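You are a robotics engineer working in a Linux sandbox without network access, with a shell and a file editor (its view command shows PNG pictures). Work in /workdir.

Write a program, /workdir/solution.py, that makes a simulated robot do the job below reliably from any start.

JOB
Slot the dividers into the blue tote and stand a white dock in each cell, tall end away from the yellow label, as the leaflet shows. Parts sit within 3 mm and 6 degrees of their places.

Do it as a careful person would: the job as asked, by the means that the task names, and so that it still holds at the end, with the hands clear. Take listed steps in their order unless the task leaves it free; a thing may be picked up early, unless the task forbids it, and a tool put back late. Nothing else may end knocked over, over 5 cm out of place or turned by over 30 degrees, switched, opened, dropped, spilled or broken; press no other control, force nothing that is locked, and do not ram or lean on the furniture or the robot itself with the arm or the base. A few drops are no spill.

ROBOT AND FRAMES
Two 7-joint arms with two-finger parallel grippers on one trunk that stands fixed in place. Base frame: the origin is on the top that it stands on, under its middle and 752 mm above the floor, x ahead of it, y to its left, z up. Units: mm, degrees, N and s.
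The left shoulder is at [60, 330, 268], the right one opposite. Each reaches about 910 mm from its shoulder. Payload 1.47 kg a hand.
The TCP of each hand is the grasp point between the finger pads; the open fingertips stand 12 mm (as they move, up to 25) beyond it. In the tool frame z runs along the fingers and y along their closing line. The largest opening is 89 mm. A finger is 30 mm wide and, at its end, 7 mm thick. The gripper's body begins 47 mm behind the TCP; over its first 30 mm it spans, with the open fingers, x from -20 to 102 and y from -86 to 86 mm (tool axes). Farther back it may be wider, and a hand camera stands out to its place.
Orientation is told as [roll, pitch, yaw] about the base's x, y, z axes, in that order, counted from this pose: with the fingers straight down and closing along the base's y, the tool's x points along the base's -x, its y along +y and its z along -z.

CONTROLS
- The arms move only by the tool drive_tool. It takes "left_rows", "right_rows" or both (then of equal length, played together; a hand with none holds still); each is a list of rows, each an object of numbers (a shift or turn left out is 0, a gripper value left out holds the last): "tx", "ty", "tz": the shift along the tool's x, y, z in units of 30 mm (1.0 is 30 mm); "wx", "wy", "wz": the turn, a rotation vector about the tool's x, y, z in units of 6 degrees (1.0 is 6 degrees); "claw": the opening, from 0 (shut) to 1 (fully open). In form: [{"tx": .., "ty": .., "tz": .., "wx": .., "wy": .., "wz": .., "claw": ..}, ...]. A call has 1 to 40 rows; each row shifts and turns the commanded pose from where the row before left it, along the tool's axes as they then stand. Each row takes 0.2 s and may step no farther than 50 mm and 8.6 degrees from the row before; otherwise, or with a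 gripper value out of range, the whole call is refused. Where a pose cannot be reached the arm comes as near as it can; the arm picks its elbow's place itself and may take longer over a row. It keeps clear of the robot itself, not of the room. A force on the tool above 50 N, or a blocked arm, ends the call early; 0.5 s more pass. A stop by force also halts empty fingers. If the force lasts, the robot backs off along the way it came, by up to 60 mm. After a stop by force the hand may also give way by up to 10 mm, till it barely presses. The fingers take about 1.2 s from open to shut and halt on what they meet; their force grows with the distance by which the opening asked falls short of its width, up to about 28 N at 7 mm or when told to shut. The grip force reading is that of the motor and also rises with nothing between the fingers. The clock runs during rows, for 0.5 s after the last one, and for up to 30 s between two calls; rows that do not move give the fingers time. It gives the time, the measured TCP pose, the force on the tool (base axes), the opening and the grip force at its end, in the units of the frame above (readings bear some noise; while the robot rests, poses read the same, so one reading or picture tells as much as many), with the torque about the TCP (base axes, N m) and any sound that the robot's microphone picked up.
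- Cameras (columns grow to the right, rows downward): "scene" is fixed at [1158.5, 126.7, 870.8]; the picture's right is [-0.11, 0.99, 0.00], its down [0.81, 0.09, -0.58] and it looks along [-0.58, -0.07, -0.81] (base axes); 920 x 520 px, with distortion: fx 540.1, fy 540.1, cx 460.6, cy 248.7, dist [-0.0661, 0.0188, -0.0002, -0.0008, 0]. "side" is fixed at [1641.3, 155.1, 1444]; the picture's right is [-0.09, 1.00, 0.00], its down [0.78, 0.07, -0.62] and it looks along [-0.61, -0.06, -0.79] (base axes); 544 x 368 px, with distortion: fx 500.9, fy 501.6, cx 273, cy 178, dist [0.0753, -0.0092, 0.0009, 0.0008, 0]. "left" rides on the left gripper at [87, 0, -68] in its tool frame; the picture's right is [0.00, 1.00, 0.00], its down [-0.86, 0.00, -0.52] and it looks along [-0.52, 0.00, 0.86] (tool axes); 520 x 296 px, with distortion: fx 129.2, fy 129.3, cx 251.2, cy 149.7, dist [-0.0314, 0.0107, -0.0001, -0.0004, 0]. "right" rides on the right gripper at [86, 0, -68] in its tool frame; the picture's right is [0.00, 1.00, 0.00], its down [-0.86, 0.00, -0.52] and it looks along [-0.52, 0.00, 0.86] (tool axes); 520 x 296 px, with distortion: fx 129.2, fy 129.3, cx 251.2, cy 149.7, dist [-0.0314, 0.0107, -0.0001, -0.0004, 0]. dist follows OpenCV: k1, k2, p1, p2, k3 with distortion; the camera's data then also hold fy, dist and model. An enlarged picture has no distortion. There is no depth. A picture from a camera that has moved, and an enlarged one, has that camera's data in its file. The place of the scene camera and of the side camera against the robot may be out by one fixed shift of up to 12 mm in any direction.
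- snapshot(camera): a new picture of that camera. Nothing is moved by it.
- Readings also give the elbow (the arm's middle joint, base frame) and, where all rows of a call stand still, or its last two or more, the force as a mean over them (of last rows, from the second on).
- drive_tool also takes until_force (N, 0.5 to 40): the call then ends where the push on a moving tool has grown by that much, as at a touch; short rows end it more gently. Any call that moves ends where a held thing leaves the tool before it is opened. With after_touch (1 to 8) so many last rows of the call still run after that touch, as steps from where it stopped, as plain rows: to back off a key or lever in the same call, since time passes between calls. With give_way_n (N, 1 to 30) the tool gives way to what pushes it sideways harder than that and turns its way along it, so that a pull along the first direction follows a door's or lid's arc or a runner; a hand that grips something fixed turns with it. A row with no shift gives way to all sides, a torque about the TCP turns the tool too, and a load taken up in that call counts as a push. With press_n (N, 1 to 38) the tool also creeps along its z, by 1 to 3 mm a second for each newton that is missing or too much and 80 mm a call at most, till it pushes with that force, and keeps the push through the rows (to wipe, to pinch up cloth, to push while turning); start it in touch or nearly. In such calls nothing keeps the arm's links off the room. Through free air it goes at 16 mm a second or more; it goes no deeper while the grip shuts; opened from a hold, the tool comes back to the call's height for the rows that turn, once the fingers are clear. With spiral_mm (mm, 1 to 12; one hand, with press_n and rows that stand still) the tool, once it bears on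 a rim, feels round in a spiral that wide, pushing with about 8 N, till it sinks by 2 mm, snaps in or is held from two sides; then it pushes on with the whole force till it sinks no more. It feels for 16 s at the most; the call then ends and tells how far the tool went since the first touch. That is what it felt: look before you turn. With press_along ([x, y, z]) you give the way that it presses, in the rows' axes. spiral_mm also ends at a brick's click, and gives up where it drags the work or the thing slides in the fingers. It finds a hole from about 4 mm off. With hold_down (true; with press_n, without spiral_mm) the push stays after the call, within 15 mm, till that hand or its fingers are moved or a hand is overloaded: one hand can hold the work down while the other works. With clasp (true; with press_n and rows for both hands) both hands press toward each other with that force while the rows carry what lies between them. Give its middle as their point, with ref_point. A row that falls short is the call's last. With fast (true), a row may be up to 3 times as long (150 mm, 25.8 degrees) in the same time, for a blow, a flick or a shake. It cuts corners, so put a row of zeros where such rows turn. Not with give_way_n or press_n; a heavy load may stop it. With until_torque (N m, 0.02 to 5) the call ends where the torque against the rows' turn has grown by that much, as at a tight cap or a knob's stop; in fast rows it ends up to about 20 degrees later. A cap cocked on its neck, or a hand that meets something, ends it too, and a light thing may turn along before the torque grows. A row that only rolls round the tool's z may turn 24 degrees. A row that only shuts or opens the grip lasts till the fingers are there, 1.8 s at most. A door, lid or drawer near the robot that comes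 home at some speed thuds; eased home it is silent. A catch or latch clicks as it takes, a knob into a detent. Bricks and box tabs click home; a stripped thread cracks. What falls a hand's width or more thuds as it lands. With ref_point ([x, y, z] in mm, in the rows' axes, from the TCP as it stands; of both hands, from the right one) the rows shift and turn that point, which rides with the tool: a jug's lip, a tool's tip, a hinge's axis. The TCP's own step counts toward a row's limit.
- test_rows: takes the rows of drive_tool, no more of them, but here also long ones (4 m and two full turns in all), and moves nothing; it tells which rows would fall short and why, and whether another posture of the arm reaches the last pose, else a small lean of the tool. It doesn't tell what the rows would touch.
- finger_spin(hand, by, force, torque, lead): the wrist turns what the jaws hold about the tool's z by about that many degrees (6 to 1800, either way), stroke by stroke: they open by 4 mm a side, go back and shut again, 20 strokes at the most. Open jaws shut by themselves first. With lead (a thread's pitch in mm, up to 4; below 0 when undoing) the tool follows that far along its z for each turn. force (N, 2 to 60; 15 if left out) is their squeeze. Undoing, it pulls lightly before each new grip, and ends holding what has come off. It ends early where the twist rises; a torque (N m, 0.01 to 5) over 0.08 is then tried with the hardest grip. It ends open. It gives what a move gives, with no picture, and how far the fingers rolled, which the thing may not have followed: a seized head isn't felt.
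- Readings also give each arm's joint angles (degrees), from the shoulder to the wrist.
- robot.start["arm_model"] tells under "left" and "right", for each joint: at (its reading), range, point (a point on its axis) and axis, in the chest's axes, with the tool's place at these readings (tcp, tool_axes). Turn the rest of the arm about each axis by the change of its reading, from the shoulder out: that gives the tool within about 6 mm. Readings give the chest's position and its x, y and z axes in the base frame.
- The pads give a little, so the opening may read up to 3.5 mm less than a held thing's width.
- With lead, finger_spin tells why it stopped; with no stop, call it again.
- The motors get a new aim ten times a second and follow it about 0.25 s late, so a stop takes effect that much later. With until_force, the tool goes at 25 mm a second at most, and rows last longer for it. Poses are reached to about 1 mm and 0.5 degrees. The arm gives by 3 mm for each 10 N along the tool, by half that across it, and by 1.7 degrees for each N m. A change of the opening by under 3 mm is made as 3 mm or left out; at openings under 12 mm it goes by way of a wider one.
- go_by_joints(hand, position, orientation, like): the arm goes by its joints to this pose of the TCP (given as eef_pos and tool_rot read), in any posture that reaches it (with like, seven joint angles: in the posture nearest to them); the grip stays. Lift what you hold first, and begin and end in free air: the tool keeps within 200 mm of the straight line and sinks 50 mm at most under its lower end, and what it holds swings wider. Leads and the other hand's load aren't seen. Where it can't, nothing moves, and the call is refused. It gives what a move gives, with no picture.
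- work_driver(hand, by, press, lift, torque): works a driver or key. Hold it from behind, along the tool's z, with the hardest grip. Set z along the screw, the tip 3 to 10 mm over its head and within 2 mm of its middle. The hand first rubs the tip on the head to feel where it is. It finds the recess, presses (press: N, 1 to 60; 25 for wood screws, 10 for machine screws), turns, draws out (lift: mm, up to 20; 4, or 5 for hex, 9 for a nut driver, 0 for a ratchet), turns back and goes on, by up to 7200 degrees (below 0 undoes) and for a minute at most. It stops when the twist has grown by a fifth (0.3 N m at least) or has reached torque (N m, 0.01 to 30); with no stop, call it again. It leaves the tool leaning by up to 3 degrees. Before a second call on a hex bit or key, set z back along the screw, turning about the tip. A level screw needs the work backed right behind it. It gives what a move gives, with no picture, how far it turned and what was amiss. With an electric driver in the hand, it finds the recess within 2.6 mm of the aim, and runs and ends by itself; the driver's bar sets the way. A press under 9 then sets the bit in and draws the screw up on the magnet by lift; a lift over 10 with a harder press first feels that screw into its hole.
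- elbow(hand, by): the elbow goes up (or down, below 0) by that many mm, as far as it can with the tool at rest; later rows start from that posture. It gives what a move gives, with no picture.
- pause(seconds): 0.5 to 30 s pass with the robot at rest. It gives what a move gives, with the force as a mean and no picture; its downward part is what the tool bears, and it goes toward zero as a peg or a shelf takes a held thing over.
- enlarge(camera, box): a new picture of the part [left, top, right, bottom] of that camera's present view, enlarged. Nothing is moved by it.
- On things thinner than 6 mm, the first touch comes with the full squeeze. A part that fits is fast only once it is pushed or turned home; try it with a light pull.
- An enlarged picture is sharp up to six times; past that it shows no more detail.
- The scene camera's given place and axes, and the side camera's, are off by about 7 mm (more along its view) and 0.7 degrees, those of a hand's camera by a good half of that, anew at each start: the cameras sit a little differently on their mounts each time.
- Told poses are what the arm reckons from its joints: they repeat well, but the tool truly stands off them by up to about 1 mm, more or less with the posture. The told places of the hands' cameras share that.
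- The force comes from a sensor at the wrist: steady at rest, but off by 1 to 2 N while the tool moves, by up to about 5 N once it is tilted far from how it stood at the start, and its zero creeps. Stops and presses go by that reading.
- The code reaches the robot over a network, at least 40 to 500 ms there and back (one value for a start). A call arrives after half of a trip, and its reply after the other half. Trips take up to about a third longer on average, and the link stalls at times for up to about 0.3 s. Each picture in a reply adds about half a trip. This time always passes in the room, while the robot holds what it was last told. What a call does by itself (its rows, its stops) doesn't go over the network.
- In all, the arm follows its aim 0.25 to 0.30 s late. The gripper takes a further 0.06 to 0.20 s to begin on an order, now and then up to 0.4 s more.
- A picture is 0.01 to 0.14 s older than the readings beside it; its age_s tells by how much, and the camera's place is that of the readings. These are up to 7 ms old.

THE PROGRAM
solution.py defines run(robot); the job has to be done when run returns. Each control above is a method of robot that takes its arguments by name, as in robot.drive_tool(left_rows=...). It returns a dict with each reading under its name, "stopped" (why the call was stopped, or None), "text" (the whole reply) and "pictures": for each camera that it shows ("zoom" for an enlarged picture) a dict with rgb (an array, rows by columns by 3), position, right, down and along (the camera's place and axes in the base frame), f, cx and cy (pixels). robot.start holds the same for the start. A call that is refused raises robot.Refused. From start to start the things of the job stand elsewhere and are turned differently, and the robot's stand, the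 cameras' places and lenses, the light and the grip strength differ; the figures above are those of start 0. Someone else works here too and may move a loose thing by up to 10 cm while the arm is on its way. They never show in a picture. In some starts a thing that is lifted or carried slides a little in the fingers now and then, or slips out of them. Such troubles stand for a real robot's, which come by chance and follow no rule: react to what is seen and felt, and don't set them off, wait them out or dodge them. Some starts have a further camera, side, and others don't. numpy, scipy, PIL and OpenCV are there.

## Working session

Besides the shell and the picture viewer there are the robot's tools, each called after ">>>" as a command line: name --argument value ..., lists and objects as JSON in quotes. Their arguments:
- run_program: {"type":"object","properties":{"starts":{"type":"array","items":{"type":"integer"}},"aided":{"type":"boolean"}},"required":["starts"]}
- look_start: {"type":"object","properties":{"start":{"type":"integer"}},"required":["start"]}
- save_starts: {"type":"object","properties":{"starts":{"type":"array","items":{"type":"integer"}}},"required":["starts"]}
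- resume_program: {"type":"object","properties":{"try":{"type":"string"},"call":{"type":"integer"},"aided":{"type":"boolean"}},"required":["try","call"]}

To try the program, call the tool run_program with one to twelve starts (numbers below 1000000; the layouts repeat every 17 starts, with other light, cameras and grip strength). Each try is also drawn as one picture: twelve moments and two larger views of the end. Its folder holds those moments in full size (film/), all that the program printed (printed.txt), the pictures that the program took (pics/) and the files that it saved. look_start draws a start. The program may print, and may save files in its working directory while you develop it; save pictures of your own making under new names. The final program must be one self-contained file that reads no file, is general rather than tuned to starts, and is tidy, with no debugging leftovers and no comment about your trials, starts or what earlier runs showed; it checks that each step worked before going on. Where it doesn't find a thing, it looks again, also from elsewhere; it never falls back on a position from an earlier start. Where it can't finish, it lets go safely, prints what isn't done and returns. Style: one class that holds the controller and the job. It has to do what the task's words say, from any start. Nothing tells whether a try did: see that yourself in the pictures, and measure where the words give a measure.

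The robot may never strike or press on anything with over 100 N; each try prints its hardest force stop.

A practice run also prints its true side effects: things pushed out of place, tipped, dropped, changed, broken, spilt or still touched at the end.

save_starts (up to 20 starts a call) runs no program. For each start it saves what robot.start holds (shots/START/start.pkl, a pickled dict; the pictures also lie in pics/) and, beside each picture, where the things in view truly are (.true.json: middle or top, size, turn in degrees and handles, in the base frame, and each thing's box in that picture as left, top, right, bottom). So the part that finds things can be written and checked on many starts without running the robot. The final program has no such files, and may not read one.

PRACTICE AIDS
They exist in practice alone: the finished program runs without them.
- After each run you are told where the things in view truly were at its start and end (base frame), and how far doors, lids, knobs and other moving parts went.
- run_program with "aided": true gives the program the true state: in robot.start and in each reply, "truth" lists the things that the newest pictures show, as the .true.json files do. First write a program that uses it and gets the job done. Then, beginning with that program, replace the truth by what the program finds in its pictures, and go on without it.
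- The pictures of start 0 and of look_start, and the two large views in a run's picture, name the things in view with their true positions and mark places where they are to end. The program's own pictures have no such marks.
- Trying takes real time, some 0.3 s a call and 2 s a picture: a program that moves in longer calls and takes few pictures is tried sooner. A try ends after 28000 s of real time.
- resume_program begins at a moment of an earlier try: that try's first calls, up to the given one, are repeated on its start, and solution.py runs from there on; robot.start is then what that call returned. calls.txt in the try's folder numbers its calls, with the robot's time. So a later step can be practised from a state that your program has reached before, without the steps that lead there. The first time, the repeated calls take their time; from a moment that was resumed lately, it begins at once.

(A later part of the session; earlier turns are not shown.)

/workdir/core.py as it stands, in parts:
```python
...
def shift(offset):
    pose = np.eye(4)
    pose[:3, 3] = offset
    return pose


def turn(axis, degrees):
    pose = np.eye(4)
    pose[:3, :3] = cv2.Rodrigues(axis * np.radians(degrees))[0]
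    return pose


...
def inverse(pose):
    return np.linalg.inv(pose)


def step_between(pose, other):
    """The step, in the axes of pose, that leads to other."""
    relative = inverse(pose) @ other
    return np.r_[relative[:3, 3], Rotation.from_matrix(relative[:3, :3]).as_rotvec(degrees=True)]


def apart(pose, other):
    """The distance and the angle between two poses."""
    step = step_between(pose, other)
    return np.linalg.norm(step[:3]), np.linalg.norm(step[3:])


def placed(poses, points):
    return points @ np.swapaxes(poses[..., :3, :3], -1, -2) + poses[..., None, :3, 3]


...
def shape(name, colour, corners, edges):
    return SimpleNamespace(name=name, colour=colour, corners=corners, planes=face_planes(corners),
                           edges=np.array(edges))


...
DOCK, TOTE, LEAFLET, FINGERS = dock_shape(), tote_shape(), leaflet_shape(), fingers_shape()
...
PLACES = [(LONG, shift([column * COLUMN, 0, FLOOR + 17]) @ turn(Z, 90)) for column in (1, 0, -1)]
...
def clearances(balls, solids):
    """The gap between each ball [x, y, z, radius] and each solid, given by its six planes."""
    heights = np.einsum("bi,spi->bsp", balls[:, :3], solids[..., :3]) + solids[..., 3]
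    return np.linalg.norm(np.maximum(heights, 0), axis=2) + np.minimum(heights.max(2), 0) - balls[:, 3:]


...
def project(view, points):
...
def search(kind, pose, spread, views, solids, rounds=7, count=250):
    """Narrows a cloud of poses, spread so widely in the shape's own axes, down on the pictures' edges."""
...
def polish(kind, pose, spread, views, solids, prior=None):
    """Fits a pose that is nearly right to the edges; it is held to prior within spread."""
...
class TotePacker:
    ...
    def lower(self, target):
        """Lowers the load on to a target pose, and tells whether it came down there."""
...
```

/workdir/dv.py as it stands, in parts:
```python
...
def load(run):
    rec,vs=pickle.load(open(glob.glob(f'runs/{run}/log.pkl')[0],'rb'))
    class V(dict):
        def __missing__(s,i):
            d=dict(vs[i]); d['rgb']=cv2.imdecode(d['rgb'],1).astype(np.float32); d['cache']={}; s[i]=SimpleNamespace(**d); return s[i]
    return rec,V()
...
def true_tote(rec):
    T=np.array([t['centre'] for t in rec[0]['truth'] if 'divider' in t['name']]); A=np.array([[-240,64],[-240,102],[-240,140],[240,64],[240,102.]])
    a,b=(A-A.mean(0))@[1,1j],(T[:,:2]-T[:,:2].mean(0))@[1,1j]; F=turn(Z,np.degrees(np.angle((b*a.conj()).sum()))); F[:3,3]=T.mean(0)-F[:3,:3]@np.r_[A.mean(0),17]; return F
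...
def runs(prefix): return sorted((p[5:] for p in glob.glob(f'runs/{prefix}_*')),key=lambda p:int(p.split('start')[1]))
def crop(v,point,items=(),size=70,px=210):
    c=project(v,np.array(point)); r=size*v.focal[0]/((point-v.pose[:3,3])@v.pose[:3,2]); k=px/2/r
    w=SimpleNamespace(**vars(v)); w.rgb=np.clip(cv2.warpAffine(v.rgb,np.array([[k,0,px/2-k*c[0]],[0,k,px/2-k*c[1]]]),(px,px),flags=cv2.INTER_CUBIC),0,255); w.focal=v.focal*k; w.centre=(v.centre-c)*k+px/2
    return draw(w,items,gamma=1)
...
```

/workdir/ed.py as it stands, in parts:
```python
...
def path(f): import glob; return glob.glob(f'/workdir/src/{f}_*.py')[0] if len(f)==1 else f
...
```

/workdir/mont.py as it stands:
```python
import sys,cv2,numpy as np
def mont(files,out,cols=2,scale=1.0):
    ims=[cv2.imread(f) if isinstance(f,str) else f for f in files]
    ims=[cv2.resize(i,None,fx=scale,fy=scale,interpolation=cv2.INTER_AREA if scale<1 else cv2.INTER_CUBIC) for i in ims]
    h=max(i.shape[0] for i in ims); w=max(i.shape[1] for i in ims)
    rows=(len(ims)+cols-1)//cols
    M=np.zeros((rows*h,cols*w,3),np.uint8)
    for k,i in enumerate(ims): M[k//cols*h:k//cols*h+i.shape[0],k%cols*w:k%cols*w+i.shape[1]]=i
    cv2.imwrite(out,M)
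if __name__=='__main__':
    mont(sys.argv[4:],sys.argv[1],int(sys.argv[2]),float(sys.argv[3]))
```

```bash
cd /workdir && grep -v "^  opening\|anchor" runs/018_start24/log.txt | sed -n '/PICK.*dock/,$p' | head -50 | sed 's/  */ /g' | cut -c1-150; python3 - <<'EOF'
import pickle,sys
sys.path.insert(0,'.')
from dv import *
rec,V=load('018_start24'); print(rec[-1]['truth'][0]); print(rec[-1]['truth'][6])
EOF
```

```text
PICK 179 dock left cost -2.0 0.0 2.8 [-243.6 -4.7 23. -0. 0. 0.7] -> [-77.1 73.4 31.5 0. ] lean 0 w 35 t 294.1 real 304 cpu 25 rss 283
 fit 106 pick dock 0.66 alt 0.47 moved [ 0.5 -0.7 0. 0. -0. 0.8] ERR [ 1.3 -1.7 0. ] yaw 0.0 tilt 0/0
 fit 108 line_up dock 0.53 moved [ 1.1 1.1 1.2 2.6 0.8 -0.3] ERR [ 1.2 0.3 -0.2] yaw 0.2 tilt 3/0
 fit 109 line_up dock 0.61 moved [-0.2 0. -0.4 1.1 0.6 -0.3] ERR [1.3 0.2 0.4] yaw -0.6 tilt 1/3
 lower True [-1. -0.1 -1.4] opening 35.6 [0.7 0.3 1.1]
 fit 110 put dock 0.78 alt 0.46 moved [ 0.3 1. -4.5 -0. 0. 0.4] ERR [ 1.7 -0.1 0. ] yaw -1.0 tilt 0/0
PICK 206 dock left cost -2.0 0.0 1.1 [-320.2 -4.4 23. -0. 0. -3.8] -> [-25.7 73.4 31.5 0. ] lean 0 w 35 t 335.4 real 339 cpu 26 rss 283
 fit 112 pick dock 0.62 alt 0.47 moved [ 0.9 -1.3 0. 0. -0. 1.5] ERR [ 1. -1.9 0. ] yaw 0.2 tilt 0/0
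 fit 114 line_up dock 0.53 moved [ 0.6 1.7 0.7 1.6 0.8 -0.4] ERR [1.3 0. 0.1] yaw 0.1 tilt 2/0
 fit 115 line_up dock 0.55 moved [-0. 0.2 -0.4 0.7 0.6 -0.3] ERR [ 0.2 0.6 -0.8] yaw -0.7 tilt 1/2
 fit 116 line_up dock 0.58 moved [-0.6 0.3 -0.6 0.4 0.3 -0.2] ERR [ 1. 0.1 -1.1] yaw -0.3 tilt 0/3
 lower True [ 0.3 -0.5 -1.3] opening 35.9 [ 0.1 -0.2 -0.3]
 fit 117 put dock 0.78 alt 0.43 moved [ 2. 0.5 -4.5 -0. 0. 1.5] ERR [ 1.5 -1.3 0. ] yaw 0.1 tilt 0/0
PICK 238 dock left cost -2.0 0.0 1.1 [-166.9 -4.7 23. -0. -0. 2.5] -> [25.7 73.4 31.5 0. ] lean 0 w 35 t 381.1 real 377 cpu 27 rss 283
 fit 119 pick dock 0.66 alt 0.44 moved [-0.5 0.5 -0. -0. 0. 1.2] ERR [ 0.3 -0.2 0. ] yaw -0.7 tilt 0/0
 fit 121 line_up dock 0.57 moved [ 1.1 0.5 1.3 0.4 0.8 -0.4] ERR [ 1.3 -0. 1.2] yaw -0.9 tilt 1/0
 fit 122 line_up dock 0.57 moved [ 0.2 0.2 0. 0.1 0.5 -0.2] ERR [ 1.6 -0.7 0.9] yaw -0.6 tilt 0/1
 lower True [-0.3 0.1 -1.7] opening 35.6 [ 0. 0. -0.4]
 fit 123 put dock 0.78 alt 0.41 moved [ 0. -0.1 -4.5 -0. -0. 0.6] ERR [ 1.4 -0.8 0.1] yaw -0.8 tilt 0/0
PICK 266 dock left cost -2.0 0.0 2.8 [-319.7 -92.5 23. -0. 0. 3.2] -> [77.1 73.4 31.5 0. ] lean 0 w 35 t 426.9 real 413 cpu 29 rss 283
 fit 125 pick dock 0.65 alt 0.47 moved [ 1.2 -1.3 0. 0. -0. 0.4] ERR [ 0.5 -1.8 0. ] yaw 0.2 tilt 0/0
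 fit 127 line_up dock 0.44 moved [ 0.8 1.1 2.5 1.8 0.4 -0.6] ERR [ 0.6 -0.7 1.2] yaw -0.2 tilt 2/1
 fit 128 line_up dock 0.53 moved [-0.2 -0.4 -0. 1.9 0.3 -0.5] ERR [ 1. -0.8 1.5] yaw -0.1 tilt 2/2
 fit 129 line_up dock 0.59 moved [-0.5 0.7 -2.7 0.1 0.7 -0.4] ERR [ 0.4 -0.3 -1. ] yaw -0.8 tilt 1/4
 lower True [-0. 0.1 -1.6] opening 35.9 [ 0. 0. -0.4]
 fit 130 put dock 0.80 alt 0.43 moved [ 1. 0.3 -4.5 -0. 0. 0.2] ERR [ 1.3 -0.4 0. ] yaw -1.2 tilt 0/0
PICK 298 dock left cost -2.0 0.0 2.8 [-246.6 -92.5 23. -0. 0. -1.1] -> [-77.1 -0. 31.5 0. ] lean 0 w 35 t 472.7 real 451 cpu 30 rss 294
 fit 132 pick dock 0.67 alt 0.44 moved [ 0.8 -0.8 0. 0. -0. 1.3] ERR [ 0.7 -1.3 0. ] yaw 0.8 tilt 0/0
 fit 134 line_up dock 0.55 moved [ 0.2 1.6 0.6 2.9 0.6 -0.4] ERR [0.1 0. 0.7] yaw 0.4 tilt 3/0
 fit 135 line_up dock 0.59 moved [ 0.2 -0.1 -0.2 1.2 0.5 -0.3] ERR [ 0.9 -0.1 0.2] yaw 0.0 tilt 2/2
 fit 136 line_up dock 0.59 moved [ 0. 0. -0.5 0.1 0.4 -0.1] ERR [0.8 0.4 0. ] yaw -0.5 tilt 0/4
 lower True [-0.1 -0.4 -1.8] opening 35.6 [-0.2 0.1 -0.6]
 fit 137 put dock 0.79 alt 0.39 moved [ 1.1 0.5 -4.5 -0. 0. 0.8] ERR [ 1.3 -0.2 0. ] yaw -0.6 tilt 0/0
PICK 330 dock left cost -2.0 0.0 1.0 [-154.1 -115.5 24.2 0.9 0.6 -171.4] -> [-25.7 -0. 31.5 0. ] lean 1 w 35 t 515.8 real 487 cpu 31 rss 294
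 fit 139 pick dock 0.72 alt 0.44 moved [-1. 1.1 -0. -0. -0. -0.8] ERR [ 1.2 -0.6 1.3] yaw -0.7 tilt 1/0
 fit 141 line_up dock 0.54 moved [ 1.5 1.5 -0.1 -1.4 0.5 0.4] ERR [1. 1.4 0.7] yaw 0.2 tilt 2/1
 fit 142 line_up dock 0.56 moved [-0.7 -0.8 0.3 1.7 0.1 0. ] ERR [0.8 0.1 0.9] yaw -0.2 tilt 2/2
 fit 143 line_up dock 0.52 moved [-0.1 0.1 -0.7 0.8 0.4 -0.3] ERR [0.6 0.9 0.2] yaw -0.6 tilt 1/1
 lower True [-1. 0.8 -1.8] opening 35.1 [0.3 0.1 0. ]
 fit 144 put dock 0.80 alt 0.38 moved [ 0. 0.2 -4.5 -0. -0. 0.5] ERR [ 2. -0.7 0.1] yaw 0.0 tilt 0/0
PICK 362 dock left cost -2.0 0.0 1.0 [167.1 -3.2 23. 0. 0. 2.2] -> [25.7 -0. 31.5 0. ] lean 0 w 35 t 562.7 real 522 cpu 33 rss 299
 fit 146 pick dock 0.59 alt 0.39 moved [ 1.4 -0.9 -0. -0. -0. 1. ] ERR [ 0.6 -2. 0. ] yaw -0.2 tilt 0/0
 fit 148 line_up dock 0.57 moved [ 0.1 1.5 2. 3.2 0.3 -0.3] ERR [ 0.4 -0.5 0.7] yaw -0.8 tilt 3/0
 fit 149 line_up dock 0.57 moved [-0. 0.1 -1.7 0.6 0.5 -0.3] ERR [0.5 0.3 0.2] yaw -0.6 tilt 1/3
 fit 150 line_up dock 0.58 moved [-0.1 0.5 -0.2 -0. 0.4 -0.3] ERR [-0. 0.5 -0.2] yaw -1.4 tilt 0/4
 lower True [ 0.8 0.2 -1.4] opening 35.6 [ 0.3 -0.3 -0.4]
 fit 151 put dock 0.78 alt 0.43 moved [ 1.7 1.1 -4.5 -0. -0. -0.4] ERR [ 1.8 -0.5 0. ] yaw -1.8 tilt 0/0
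PICK 394 dock left cost 1.8 1.0 4.7 [242.3 -3.5 23. 0. 0. -4.3] -> [77.1 -0. 31.5 0. ] lean 15 w 35 t 608.5 real 559 cpu 34 rss 317
 fit 153 pick dock 0.66 alt 0.52 moved [ 1.3 -0.2 -0. 0. -0. 1.2] ERR [ 0.5 -1.4 0. ] yaw -1.5 tilt 0/0
 fit 155 line_up dock 0.63 moved [ 0.1 2.6 -0. 1.2 0.6 0. ] ERR [ 0.5 0.4 -0.8] yaw -1.5 tilt 1/0
{'name': 'long divider', 'centre': [538.0, 218.0, 27.0], 'size': [217.0, 2.0, 34.0], 'yaw': 140.0, 'tilt': 0, 'foot_top_z': [10.0, 44.0]}
{'name': 'white charging dock', 'centre': [521.0, 199.0, 34.0], 'size': [44.0, 66.0, 48.0], 'yaw': 51.0, 'tilt': 0, 'foot_top_z': [10.0, 59.0]}
```

View /workdir/runs/018_start24/film.png

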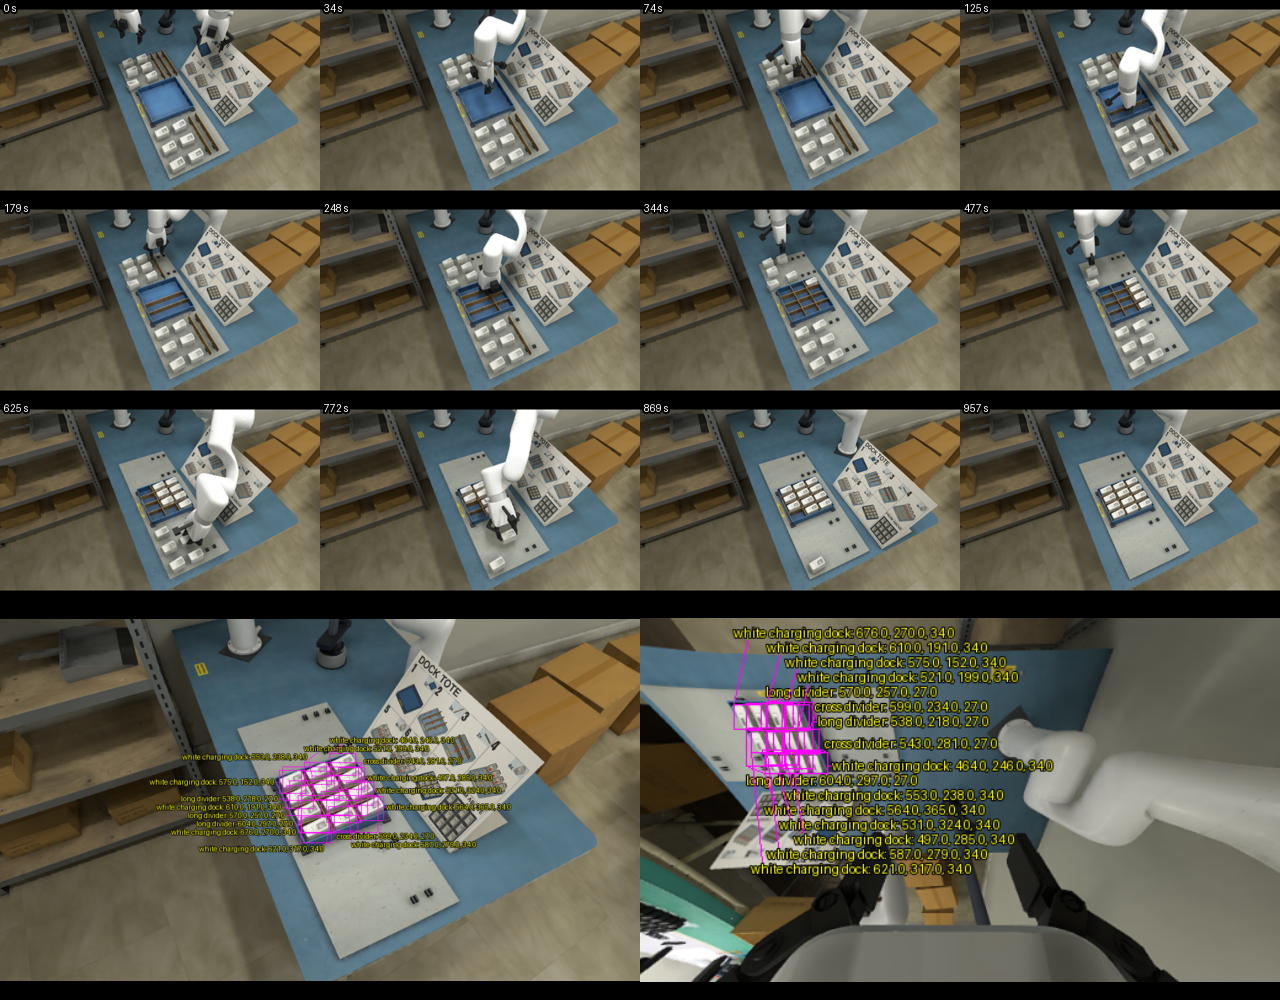

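```bash
cd /workdir && cat >> dv.py <<'EOF'
def final_tote(T,F):
    """frame from the five seated dividers"""
    P=[]
    for t in T:
        if 'divider' in t['name']:
            q=(inverse(F)@np.r_[t['centre'],1])[:3]; pl=min((p[:3,3] for k,p in PLACES if k.name in t['name']),key=lambda p:np.linalg.norm(p-q))
            if np.linalg.norm(pl-q)<5: P.append(q-pl)
    return F@shift(np.mean(P,0)) if len(P)==5 else None
EOF
cat > t25.py <<'EOF'
from dv import *
rows=[]
for run in runs('015')+runs('018'):
    rec,V=load(run); G=true_tote(rec); F=rec[-1]['tote']; T=next(r['truth'] for r in rec[::-1] if len(r['truth'])>=16); H=final_tote(T,F)
    if H is None: continue
    s=int(run.split('start')[1]); rows.append(np.r_[s%17,s,step_between(G,F)[[0,1,2,5]],step_between(G,H)[:2],step_between(H,F)[:2]])
rows=np.array(sorted(map(tuple,rows))); np.set_printoptions(precision=2); print(rows); print(rows.mean(0),rows.std(0))
EOF
python3 t25.py
```

```text
[[ 0.   17.   -0.14 -0.86  0.04  0.14 -0.54  0.19  0.4  -1.05]
 [ 1.    1.    0.68  1.67 -0.08  0.34  0.35 -0.71  0.34  2.38]
 [ 1.   18.   -0.32 -0.3   0.59  0.02 -0.65 -0.3   0.33  0.  ]
 [ 2.   19.   -0.36 -0.02  0.89  0.1  -0.46  0.99  0.09 -1.01]
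 [ 3.    3.    1.28 -0.33 -0.28 -0.   -0.    0.8   1.28 -1.13]
 [ 4.    4.    0.49  0.5   1.69 -0.17 -0.84  0.94  1.33 -0.44]
 [ 4.   21.    0.85 -1.22  1.87 -0.18 -0.08 -0.25  0.94 -0.96]
 [ 5.    5.   -1.19  1.39 -0.51 -0.05 -0.74  0.69 -0.45  0.7 ]
 [ 5.   22.   -0.78 -0.25  0.92 -0.03 -0.6  -0.43 -0.17  0.18]
 [ 6.    6.   -0.63  1.16  1.05  0.07 -0.62  0.75 -0.01  0.41]
 [ 6.   23.    0.42 -0.57  0.92 -0.08 -0.87  0.16  1.29 -0.73]
 [ 7.    7.    0.54  1.12  1.97  0.04  0.14  1.26  0.4  -0.14]
 [ 7.   24.    0.33 -0.73  1.04 -0.17 -0.14  1.29  0.47 -2.01]
 [ 8.    8.    0.46 -0.25  0.8  -0.07 -0.59 -0.15  1.05 -0.1 ]
 [ 9.    9.    0.16 -0.78  1.08 -0.32 -0.21 -0.12  0.37 -0.66]
 [10.   27.   -0.52 -0.4   1.4  -0.38 -0.1   0.97 -0.41 -1.37]
 [11.   11.   -0.19  0.25  1.14 -0.31 -1.03 -0.47  0.84  0.72]
 [12.   12.    0.99  0.51  1.23  0.01  0.98  0.18  0.01  0.33]
 [13.   13.    0.78 -1.74  1.08 -0.08 -0.43  0.94  1.21 -2.68]
 [14.   14.    0.65 -0.57  0.96  0.27 -0.18  0.41  0.82 -0.98]
 [15.   15.   -0.37 -1.22  2.1  -0.25 -0.32  1.08 -0.04 -2.3 ]
 [16.   16.   -0.39 -0.27  0.45  0.16  0.55 -1.16 -0.94  0.89]]
[ 7.23 13.41  0.12 -0.13  0.93 -0.04 -0.29  0.32  0.42 -0.45] [4.64 7.29 0.63 0.87 0.68 0.18 0.48 0.68 0.61 1.13]
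```

```bash
cd /workdir && cat > t26.py <<'EOF'
from dv import *
import re
rows=[]
for run in runs(sys.argv[1]):
    rec,V=load(run); F=rec[-1]['tote']; T=next(r['truth'] for r in rec[::-1] if len(r['truth'])>=16); H=final_tote(T,F); G=true_tote(rec)
    if H is None: continue
    H=G@shift(.75*step_between(G,H)[:3])
    for blk in open(f'runs/{run}/log.txt').read().split('PICK')[1:]:
        m=re.search(r'fit (\d+) put dock',blk); L=[int(i) for i in re.findall(r'fit (\d+) line_up dock',blk)]; low=re.search(r'lower True \[(.*?)\]',blk)
        if not m or not low: continue
        b=rec[int(m[1])]; q=step_between(F,b['pose'])[:2]
        if np.abs(q).max()>100: continue
        n=lambda r:min((t for t in r['truth']),key=lambda t:np.linalg.norm(t['centre']-r['out'][:3,3]))
        true=step_between(H,shift(n(b)['centre']))[:2]-q; a=rec[L[-1]]
        if np.abs(true).max()>6: continue
        tilt=sum(step_between(rec[i]['pose'],rec[i]['out'])[3] for i in L); tv=sum(step_between(rec[i]['pose'],rec[i]['out'])[4] for i in L)
        cam=step_between(b['out'],V[a['views'][0]].pose)[:3]; V.clear()
        hv=(step_between(F,a['out'])[:2])-step_between(H,shift(n(a)['centre']))[:2]
        rows.append(np.r_[true,step_between(F,b['out'])[:2]-q,np.array(low[1].split(),float)[:2],hv,tilt,tv,np.sign(cam[1]),float(re.search(r'lean (\d+)',blk)[1]),int(run.split('start')[1])])
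A=np.array(rows); np.set_printoptions(precision=2); print('true(2) seen(2) lower(2) hovererr(2) tiltx tilty camside lean'); print(len(A),A.mean(0),A.std(0),sep='\n')
for s in (-1,1):
  for l in (0,1):
    m=(A[:,10]==s)&((A[:,11]>7)==l)
    if m.any(): print(s,l,m.sum(),A[m].mean(0),A[m].std(0)[:4])
for k,cols in ((0,[4,6,9]),(1,[5,7,8]),(2,[4,9]),(3,[5,8])):
    M=np.c_[np.ones(len(A)),A[:,cols]]; c=np.linalg.lstsq(M,A[:,k],rcond=None)[0]; print(k,cols,c,(A[:,k]-M@c).std().round(2))
print('put vis err',(A[:,2:4]-A[:,:2]).mean(0),(A[:,2:4]-A[:,:2]).std(0),'worst',np.sort(np.hypot(A[:,0],A[:,1]))[-6:])
EOF
python3 t26.py 018; python3 t26.py 015
```

```text
true(2) seen(2) lower(2) hovererr(2) tiltx tilty camside lean
136
[-0.08  0.14  0.57  0.12  0.16 -0.11  0.19  0.43  2.26  0.56 -0.37  5.17 19.1 ]
[0.87 0.99 0.64 0.89 0.44 0.47 0.68 0.7  1.69 0.57 0.93 9.34 4.16]
-1 0 74 [ 0.07 -0.11  0.75 -0.01  0.23 -0.08  0.18  0.43  3.41  0.6  -1.    0.19 19.38] [0.83 0.82 0.54 0.86]
-1 1 19 [-0.48  0.63  0.14  0.62  0.3  -0.26  0.42  0.48  1.52  0.63 -1.   19.37 18.74] [0.89 1.37 0.72 1.15]
1 0 29 [-0.18  0.18  0.57 -0.06 -0.16 -0.05  0.09  0.48  0.51  0.44  1.    0.72 18.48] [0.88 0.84 0.46 0.59]
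1 1 14 [-0.13  0.71  0.17  0.43  0.3  -0.2   0.17  0.26  0.85  0.54  1.   21.43 19.43] [0.86 1.02 0.81 0.85]
0 [4, 6, 9] [-0.19  0.46 -0.75  0.32] 0.66
1 [5, 7, 8] [ 0.73  0.4  -0.36 -0.17] 0.89
2 [4, 9] [0.29 0.39 0.38] 0.58
3 [5, 8] [ 0.42  0.57 -0.1 ] 0.82
put vis err [ 0.65 -0.02] [0.68 0.58] worst [2.34 2.36 2.75 2.86 3.76 3.92]
true(2) seen(2) lower(2) hovererr(2) tiltx tilty camside lean
110
[-0.32  0.66  0.51  0.27 -0.01 -0.02  0.28  0.13  1.34  0.68 -0.22  4.63  6.6 ]
[0.89 0.82 0.73 0.78 0.5  0.47 0.6  0.44 1.26 0.59 0.98 9.03 3.32]
-1 0 54 [-0.21  0.69  0.65  0.29 -0.01 -0.04  0.21  0.09  1.91  0.74 -1.    0.26  6.67] [0.89 0.79 0.66 0.79]
-1 1 13 [-0.4   0.37  0.17  0.11 -0.   -0.19  0.38 -0.02  1.54  0.44 -1.   20.85  6.62] [1.07 1.19 0.98 1.  ]
1 0 32 [-0.39  0.78  0.64  0.35 -0.02  0.13  0.38  0.22  0.13  0.75  1.    0.28  6.53] [0.82 0.68 0.58 0.68]
1 1 11 [-0.55  0.51 -0.1   0.16  0.07 -0.15  0.23  0.28  1.86  0.55  1.   19.55  6.45] [0.7  0.63 0.65 0.66]
0 [4, 6, 9] [-0.19  0.91 -0.86  0.18] 0.54
1 [5, 7, 8] [ 0.93  0.77 -0.87 -0.1 ] 0.63
2 [4, 9] [0.37 0.85 0.22] 0.57
3 [5, 8] [ 0.32  0.79 -0.02] 0.68
put vis err [ 0.83 -0.39] [0.55 0.38] worst [2.45 2.45 2.51 2.54 2.55 2.73]
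```

```bash
cd /workdir && cat > t27.py <<'EOF'
from dv import *
import re
for run in runs(sys.argv[1]):
    rec,V=load(run); G=true_tote(rec); last=None; out=[]
    for blk in open(f'runs/{run}/log.txt').read().split('PICK')[1:]:
        m=re.search(r'fit (\d+) put',blk)
        if not m: continue
        H=final_tote(rec[int(m[1])]['truth'],G)
        if H is None: continue
        d=step_between(G,H)[:2]
        if last is None or np.abs(d-last).max()>.3: out.append('%s lean %s %s'%(d,re.search(r'lean (\d+)',blk)[1],re.search(r'lower True (.*)',blk)[1] if last is not None else '')); last=d
    print(run,re.sub(' +',' ',' | '.join(out)))
EOF
python3 t27.py 018; python3 t27.py 015
```

```text
018_start13 [-0.1 -1. ] lean 0 | [-0.6 -0.5] lean 3 [ 0.8 -1.5 -0. ] opening 36.4 [-0.7 1.2 4.1] | [-0.1 -0.5] lean 2 [ 0.5 -0.1 -1.1] opening 36.7 [-0.2 0.5 0.1] | [-0.2 -0. ] lean 0 [ 0.6 -0.2 -1.1] opening 35.6 [-1. 0.6 1.2] | [-1.4 0.2] lean 0 [ 0.5 -1.1 -0.7] opening 36.0 [-0.2 1.1 2.1] | [-0.6 1.1] lean 15 [ 1.3 -0.6 -0. ] opening 36.4 [0.8 1.8 1.4]
018_start14 [ 0.3 -0.8] lean 0 | [-0.1 -0.6] lean 0 [-0. 0.3 -1.5] opening 35.8 [-0.4 -0.1 -0.3] | [ 0.8 -0.4] lean 2 [-0.4 0.7 -1.7] opening 35.5 [-0.2 -0.1 -0.7] | [-0.7 -0.3] lean 9 [ 0.3 0.6 -0.8] opening 35.8 [0.2 0.4 0.6] | [-0.5 0.4] lean 15 [ 0.8 -0.6 -0.9] opening 36.5 [1.9 1.9 0.9] | [-0.6 0.9] lean 15 [ 0.1 -1.1 -1. ] opening 36.5 [ 0.5 0.8 -0.3] | [-0.3 0.6] lean 30 [ 0.1 -0. -0.8] opening 36.5 [-0.8 0.3 1.5]
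018_start15 [ 0.6 -0.3] lean 0 | [ 1. -0.4] lean 0 [-0.5 -0.1 -2.4] opening 35.6 [ 1.1 -0.4 -0.4] | [-0.4 -0.2] lean 0 [ 0.5 -0.5 -1.3] opening 35.6 [ 1.5 -0.3 0.3] | [-0.4 0.6] lean 15 [ 1.5 -1. -1.3] opening 36.4 [2.5 0.9 0.4] | [-0.3 1.1] lean 28 [ 0. 0.5 -1.1] opening 36.0 [ 0.9 -1.1 -1.8]
018_start16 [-0. -1.1] lean 0 | [-0.4 -1.1] lean 0 [-0.1 0. -1.2] opening 35.5 [0.3 1.4 0.1] | [ 0.6 -1.2] lean 15 [ 0.4 0.1 -1.4] opening 36.5 [0. 0.2 0.8]
018_start17 [-0. -0.5] lean 0 | [-0.7 0. ] lean 0 [ 0.3 0.1 -0.7] opening 36.1 [0.3 0.3 2.9] | [-0.3 -0.2] lean 0 [ 0.3 -0.2 -0.9] opening 36.1 [-0.4 0.4 2.9] | [0.5 0.2] lean 0 [ 1. -0.5 -1.2] opening 36.1 [-0.7 -0.6 0.8] | [0. 0.3] lean 0 [-0.7 -0.1 -1.4] opening 36.1 [ 0.2 -0.2 0.1] | [-0.5 0.2] lean 0 [ 0.4 -0.2 -0.7] opening 35.7 [-0.7 0. 2. ]
018_start18 [0.3 0.1] lean 0 | [-0.4 0.3] lean 1 [ 0.2 -0.8 0. ] opening 35.7 [-0.4 -0.2 2.8] | [-0.2 -0.4] lean 15 [ 0.2 -0.3 -0.3] opening 33.4 [ 0.5 -0.6 2.1] | [ 0.5 -0.6] lean 0 [ 0. 0.4 -1.5] opening 35.7 [0. 0.2 0.1] | [-1.1 -0.5] lean 0 [ 0.5 -0.3 -1.5] opening 36.1 [0.6 0.1 0.4] | [-0.6 -0.3] lean 15 [ 0.6 -0.3 -2. ] opening 36.5 [ 0. -0.1 0. ]
018_start19 [-0.5 -0.4] lean 0 | [-0.5 0.7] lean 30 [ 0.8 -0.4 -0.8] opening 36.3 [0.5 0.1 1.1] | [-0.9 0.6] lean 0 [ 0.2 0.1 -2.2] opening 36.0 [ 0.1 0.2 -0.6] | [-0.5 1. ] lean 15 [ 0.4 0.6 -1.9] opening 36.0 [ 0.2 0.4 -0.2]
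018_start21 [ 0.6 -1. ] lean 0 | [-0.1 -0.3] lean 2 [ 0.1 0.4 -1.4] opening 36.0 [ 0.1 0. -0.8] | [-0.4 -0.5] lean 0 [ 0.2 -0.3 -1.7] opening 35.6 [ 0.3 -0.2 -0.2] | [-0.6 -0.2] lean 30 [-0.4 -1.2 -1.1] opening 36.4 [ 0.8 0.7 -0.2] | [-0.1 -0.3] lean 0 [-0.2 0.3 -1.5] opening 36.0 [-0.2 0.6 -0.4]
018_start22 [ 0.2 -1. ] lean 0 | [-0.9 -0.7] lean 0 [-0.2 0.6 -1.7] opening 35.7 [-0.2 -0.3 0.1] | [-0.6 -0.4] lean 30 [-0.4 -0.4 -1. ] opening 36.4 [0.7 0.4 0.3]
018_start23 [ 0.4 -0.2] lean 0 | [-0.3 0.2] lean 0 [ 0.4 -0.5 -1. ] opening 35.7 [-0.4 0.5 0.4] | [ 0. -0.4] lean 0 [ 0. -0.8 -0.5] opening 34.6 [-0.1 0.3 1.4] | [-0.6 -0.1] lean 0 [ 0.2 -0.7 -0.8] opening 35.7 [ 0.2 0.5 -0.1] | [ 0.1 -0.2] lean 1 [ 0.4 -0.2 -1.8] opening 35.7 [-0.3 0.4 -0.8] | [-0.6 -0.1] lean 0 [ 0.7 0.1 -2.1] opening 35.7 [-0.2 1.2 -0.7] | [0.3 0.2] lean 15 [ 0.3 -0.6 -1.6] opening 36.1 [-1. 0.6 0.1] | [-0.7 0.3] lean 30 [ 0.3 -0.6 -1.4] opening 36.5 [1.1 2.4 1. ]
018_start24 [-0.9 -0.9] lean 0 | [-0.7 1.1] lean 15 [ 0.3 -0.4 -0.9] opening 36.4 [1.5 1.3 0.8] | [-0.1 1.3] lean 30 [-0. -0. -2.1] opening 36.4 [-1.3 -2.6 0.8]
018_start27 [-0.4 -0.3] lean 0 | [-0.2 -0. ] lean 0 [ 1. 0.9 -1.5] opening 35.6 [ 0.3 -0.3 -0.6] | [-0.7 -0.6] lean 0 [ 0.7 0.9 -2.4] opening 35.6 [-0.1 -0.5 -0.5] | [-0.6 0.6] lean 15 [ 0.9 -0.2 -1.6] opening 36.4 [ 0.4 -0.2 0. ] | [-0.1 1. ] lean 30 [ 0.1 -0.4 -1.7] opening 36.4 [ 0.2 0.3 -0.2]
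015_start1 [ 0.4 -1.3] lean 0 | [-0.4 -0.9] lean 3 [-0.4 0.2 -1.4] opening 36.0 [0.6 0.2 0.6] | [-0.2 -0.4] lean 23 [ 0.9 0. -0.7] opening 36.0 [ 1.1 -1. 0.7] | [ 0.3 -0.7] lean 23 [ 0.2 -0.7 3.2] opening 36.0 [ 1.4 -0.7 -0.9] | [-0.5 -0.7] lean 0 [-0.5 0.7 -2.3] opening 35.7 [ 1.4 -0.7 -0.6] | [ 0.3 -0.7] lean 17 [ 0.1 0.3 -1.2] opening 34.7 [-1.2 -2.4 0.2]
015_start2 
015_start3 [-1.6 0.8] lean 0 | [-0.6 0.8] lean 0 [-0.9 -0.6 -1.1] opening 35.9 [ 0. 0.5 -1.1] | [0. 0.8] lean 0 [-0.5 0.6 -1.9] opening 36.3 [-1.9 -0.1 -0.1] | [-0.4 0.6] lean 0 [-0.3 0.6 -0.4] opening 36.3 [-0.2 0.3 -0.6] | [0. 0.8] lean 0 [-0.1 -0.6 -2.1] opening 35.9 [-0.5 -0.2 0.7]
015_start4 [-1.2 1.1] lean 0 | [-0.8 0.9] lean 15 [ 0.1 0.3 -1.1] opening 34.4 [0.9 0.4 1.2]
015_start5 [-0.4 0.4] lean 0 | [-0.7 0.7] lean 2 [-0.2 0.2 -2.3] opening 35.6 [-0.1 -0.7 0.3]
015_start6 [-0.9 0.7] lean 0 
015_start7 [-0.2 0.7] lean 0 | [-1. 1.1] lean 0 [ 0. -0.6 -1. ] opening 35.6 [-0.2 0.1 0.5] | [-0. 0.9] lean 0 [-0.6 -0.8 -2.4] opening 35.6 [-0.6 0.6 -0.6] | [-1. 1.1] lean 0 [ 0.7 -0.9 -0.1] opening 35.6 [-0.5 1.1 2.6] | [0.4 1. ] lean 0 [ 0.9 0.2 -1.7] opening 35.6 [-1.1 0.3 0.7] | [-0.3 0.6] lean 15 [ 0.4 1. -0.5] opening 36.0 [-1.1 0.6 0.9] | [0.1 1.3] lean 30 [ 0.5 -0.3 -0.8] opening 36.4 [-1. -0.1 1.6]
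015_start8 [-0.6 -0.2] lean 0 | [-0.9 -0.7] lean 0 [ 0.1 -0.1 -0.4] opening 2.6 [-0.5 1. 1.9] | [-0.6 -0.2] lean 30 [-0.4 0.9 -2. ] opening 36.5 [-1.5 0.7 -1.5]
015_start9 [-0.2 -0.1] lean 0 
015_start10 
015_start11 [-0.7 -0.2] lean 0 
015_start12 [ 0.1 -0.1] lean 0 | [1.1 0.3] lean 0 [ 0.6 -0.5 -2.5] opening 35.5 [-0.6 -0.8 -1.6]
```

```bash
cd /workdir && cat > t27.py <<'EOF'
from dv import *
import re
for run in runs(sys.argv[1]):
    rec,V=load(run); G=true_tote(rec); last=None; out=[]; tot=0
    for blk in open(f'runs/{run}/log.txt').read().split('PICK')[1:]:
      for i,who in re.findall(r'fit (\d+) (put|line_up|pick)',blk):
        T=rec[int(i)]['truth']; P=np.array([step_between(G,shift(t['centre']))[:3] for t in T if 'dock' in t['name']]).reshape(-1,3); P=P[(np.abs(P[:,:2]).max(1)<100)&(P[:,2]<31)]
        if last is not None and len(last) and len(P):
            D=cdist(last,P); ok=D.min(1)<5; d=(P[D.argmin(1)]-last)[ok,:2]
            if len(d): tot=tot+d.mean(0)
            if len(d) and np.abs(d.mean(0)).max()>.35: out.append('%s %s n%d lean %s %s'%(who,d.mean(0),len(d),re.search(r'lean (\d+)',blk)[1],re.search(r'-> \[(.*?)\]',blk)[1][:12]))
        last=P
    print(run,tot,re.sub(' +',' ',' | '.join(out)))
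EOF
python3 t27.py 018; python3 t27.py 015
```

```text
018_start13 [0.1 2. ] put [0.7 0.7] n1 lean 2 -25.7 73.4 | put [ 0.5 -0.5] n3 lean 0 77.1 73.4 31 | put [-1.4 0.6] n4 lean 0 -77.1 -0. | put [0.5 0.7] n7 lean 15 -77.1 -73.4 
018_start14 [-0.3  0.9] put [-0.3 0.4] n2 lean 0 25.7 73.4 31 | put [ 0.9 -0.1] n3 lean 2 77.1 73.4 31 | put [-1.1 -0.3] n4 lean 9 -77.1 -0. | put [0.4 0.3] n6 lean 0 25.7 -0. 31 | put [-0.2 0.6] n8 lean 15 -77.1 -73.4 
018_start15 [-1.6  1.5] put [-1.8 0.3] n4 lean 0 -77.1 -0. | put [0.5 1.1] n7 lean 15 -77.1 -73.4 
018_start16 [-0.  0.] put [-0.7 0. ] n3 lean 0 -77.1 0. | put [ 0.6 -0.1] n10 lean 15 77.1 -73.4 
018_start17 [0.  0.7] put [0.3 0.4] n2 lean 0 25.7 73.4 31
018_start18 [ 0.3 -0.3] line_up [ 0.7 -0.7] n2 lean 15 25.7 73.4 31 | put [0.9 0.5] n3 lean 0 77.1 73.4 31 | put [-1.4 -0. ] n4 lean 0 -77.1 -0. 
018_start19 [0.1 0.9] put [0.1 0.9] n7 lean 30 77.1 -0. 31
018_start21 [ 0.4 -0.5] put [ 0.4 -0.5] n3 lean 0 77.1 73.4 31 | put [-0.5 0.2] n4 lean 0 -77.1 -0. | put [ 0.7 -0.2] n7 lean 0 77.1 -0. 31 | put [-0.8 0.2] n8 lean 0 -77.1 -73.4 | put [ 0.7 -0.3] n10 lean 0 77.1 -73.4 
018_start22 [-0.7 -0.1] put [-0.5 -0.2] n4 lean 0 -77.1 0. 
018_start23 [0.  0.4] put [0.7 0.7] n1 lean 0 -25.7 73.4 | line_up [-0.4 0.3] n2 lean 0 25.7 73.4 31 | line_up [-0.3 -1.1] n2 lean 0 25.7 73.4 31 | put [0.4 0.5] n3 lean 1 77.1 73.4 31 | put [-0.3 -0.4] n4 lean 0 -77.1 -0. 
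018_start24 [-0.6  1.6] put [-1.1 -0.3] n2 lean 0 25.7 73.4 31 | put [0.1 1.6] n8 lean 15 -77.1 -73.4 
018_start27 [0.  1.3] put [-0.3 -0.4] n4 lean 0 -77.1 -0. | put [-0.2 1.1] n8 lean 15 -77.1 -73.4 
015_start1 [ 0.9 -0.3] put [ 0.5 -0.5] n7 lean 23 77.1 -0. 31 | put [-0.6 0.4] n7 lean 0 -77.1 -73.4 | put [ 0.6 -0.1] n10 lean 17 77.1 -73.4 
015_start2 0 
015_start3 [ 0.7 -0.1] 
015_start4 [-0.1 -0.1] 
015_start5 [-0.3 -0.1] 
015_start6 [-1.1  0.7] put [-0.7 0.7] n1 lean 0 -25.7 73.4 
015_start7 [0.5 0.5] put [0.5 0.4] n3 lean 0 77.1 73.4 31 | put [-0.9 0.2] n4 lean 0 -77.1 0. | put [ 1.2 -0.3] n7 lean 0 77.1 0. 31 | put [-0.5 -0.2] n8 lean 15 -77.1 -73.4 
015_start8 [-0.3  0.7] put [-0.3 0.4] n8 lean 15 -77.1 -73.4 
015_start9 [0. 0.] 
015_start10 0 
015_start11 [0. 0.] 
015_start12 [0.1 1.1] put [-0.7 -0. ] n2 lean 0 25.7 73.4 31 | put [0.9 1. ] n3 lean 0 77.1 73.4 31
```

```bash
cd /workdir && cat > t28.py <<'EOF'
from dv import *
import os
if os.path.exists('v/a.png'): os.remove('v/a.png')
rec,V=load('018_start24'); ims=[]
for i in (108,148):
    r=rec[i]; views=[V[k] for k in r['views']]; sp=[1,2,2,.01,.01,.7]
    p=polish(DOCK,search(DOCK,r['pose'],sp,views,r['solids']),sp,views,r['solids'],r['pose'])
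    for v in views[:2]:
        ims.append(crop(v,p[:3,3]+8*Z,[],48,400)); 
        ims.append(crop(v,p[:3,3]+8*Z,[(DOCK,p,r['solids'],(0,0,255)),(DOCK,r['out'],r['solids'],(0,200,0))],48,400))
mont(ims,'v/a.png',4,1)
EOF
python3 t28.py
```

```text
(no output)
```

View /workdir/v/a.png

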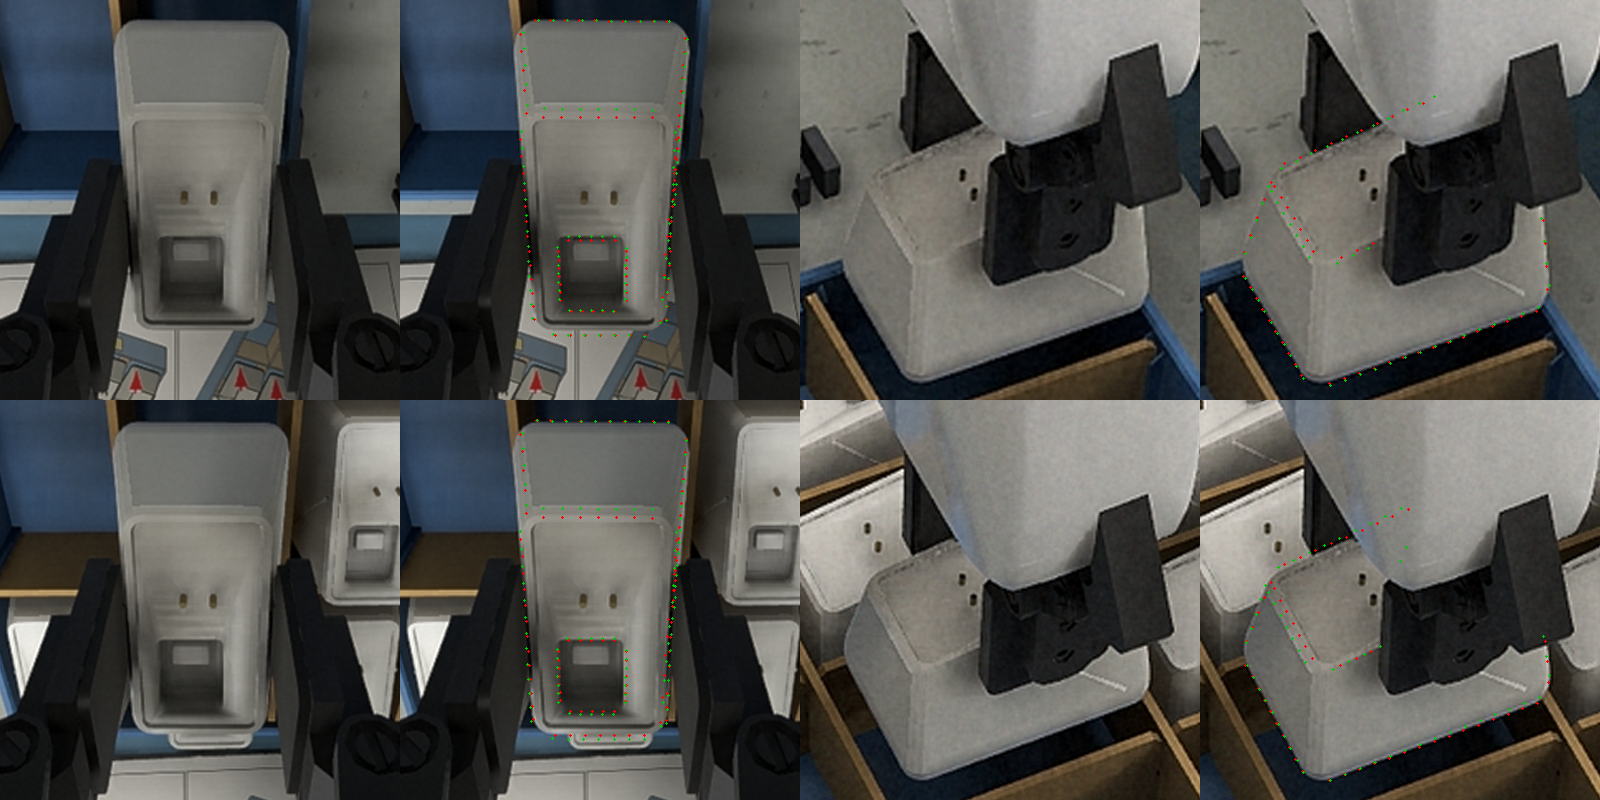

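```bash
cd /workdir && cat > t29.py <<'EOF'
"""collect cropped dock views with truth -> docks.pkl"""
from dv import *
def cropped(v,pose):
    p=project(v,placed(pose,1.5*DOCK.corners)); a=np.clip(p.min(0)-12,0,v.rgb.shape[1::-1]).astype(int); b=np.clip(p.max(0)+12,0,v.rgb.shape[1::-1]).astype(int)
    if (b-a).min()<20: return None
    w=SimpleNamespace(**vars(v)); w.rgb=v.rgb[a[1]:b[1],a[0]:b[0]].astype(np.uint8); w.centre=v.centre-a; w.cache={}; return w
out=[]
for run in runs('018')+[r for r in runs('015') if r.split('start')[1] not in('1','2','10')]:
    rec,V=load(run); seen=set(); F=rec[-1]['tote']
    for i,r in enumerate(rec):
        if r['kind']!='dock': continue
        t=min((t for t in r['truth'] if 'dock' in t['name']),key=lambda t:np.linalg.norm(t['centre']-r['pose'][:3,3])); P=shift(t['centre'])@turn(Z,t['yaw'])
        d,a=apart(P,r['pose'] if r['who']!='survey' else r['out']); key=(r['who'],r['n'],tuple(t['centre']))
        if d>7 or a>10 or t['tilt']>0 or key in seen or (r['who']=='line_up' and rec[i-1]['who']=='line_up'): continue
        seen.add(key); H=final_tote(r['truth'],F); S=r['solids']; S=S[clearances(np.r_[P[:3,3],0][None],S)[0]<150]
        out.append(dict(run=run,i=i,who=r['who'],true=P,H=H,F=F,pose=r['pose'],out=r['out'],score=r['score'],solids=S,views=[w for w in (cropped(V[k],P) for k in r['views']) if w]))
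        if r['who']!='survey': V.clear()
pickle.dump(out,open('docks.pkl','wb')); import collections; print(collections.Counter(o['who'] for o in out),sum(v.rgb.size for o in out for v in o['views'])/1e6)
EOF
time python3 t29.py
```

```text
Counter({'survey': 318, 'pick': 264, 'put': 260, 'line_up': 163}) 311.875002
real	0m9.997s
user	0m9.011s
sys	0m1.064s
```

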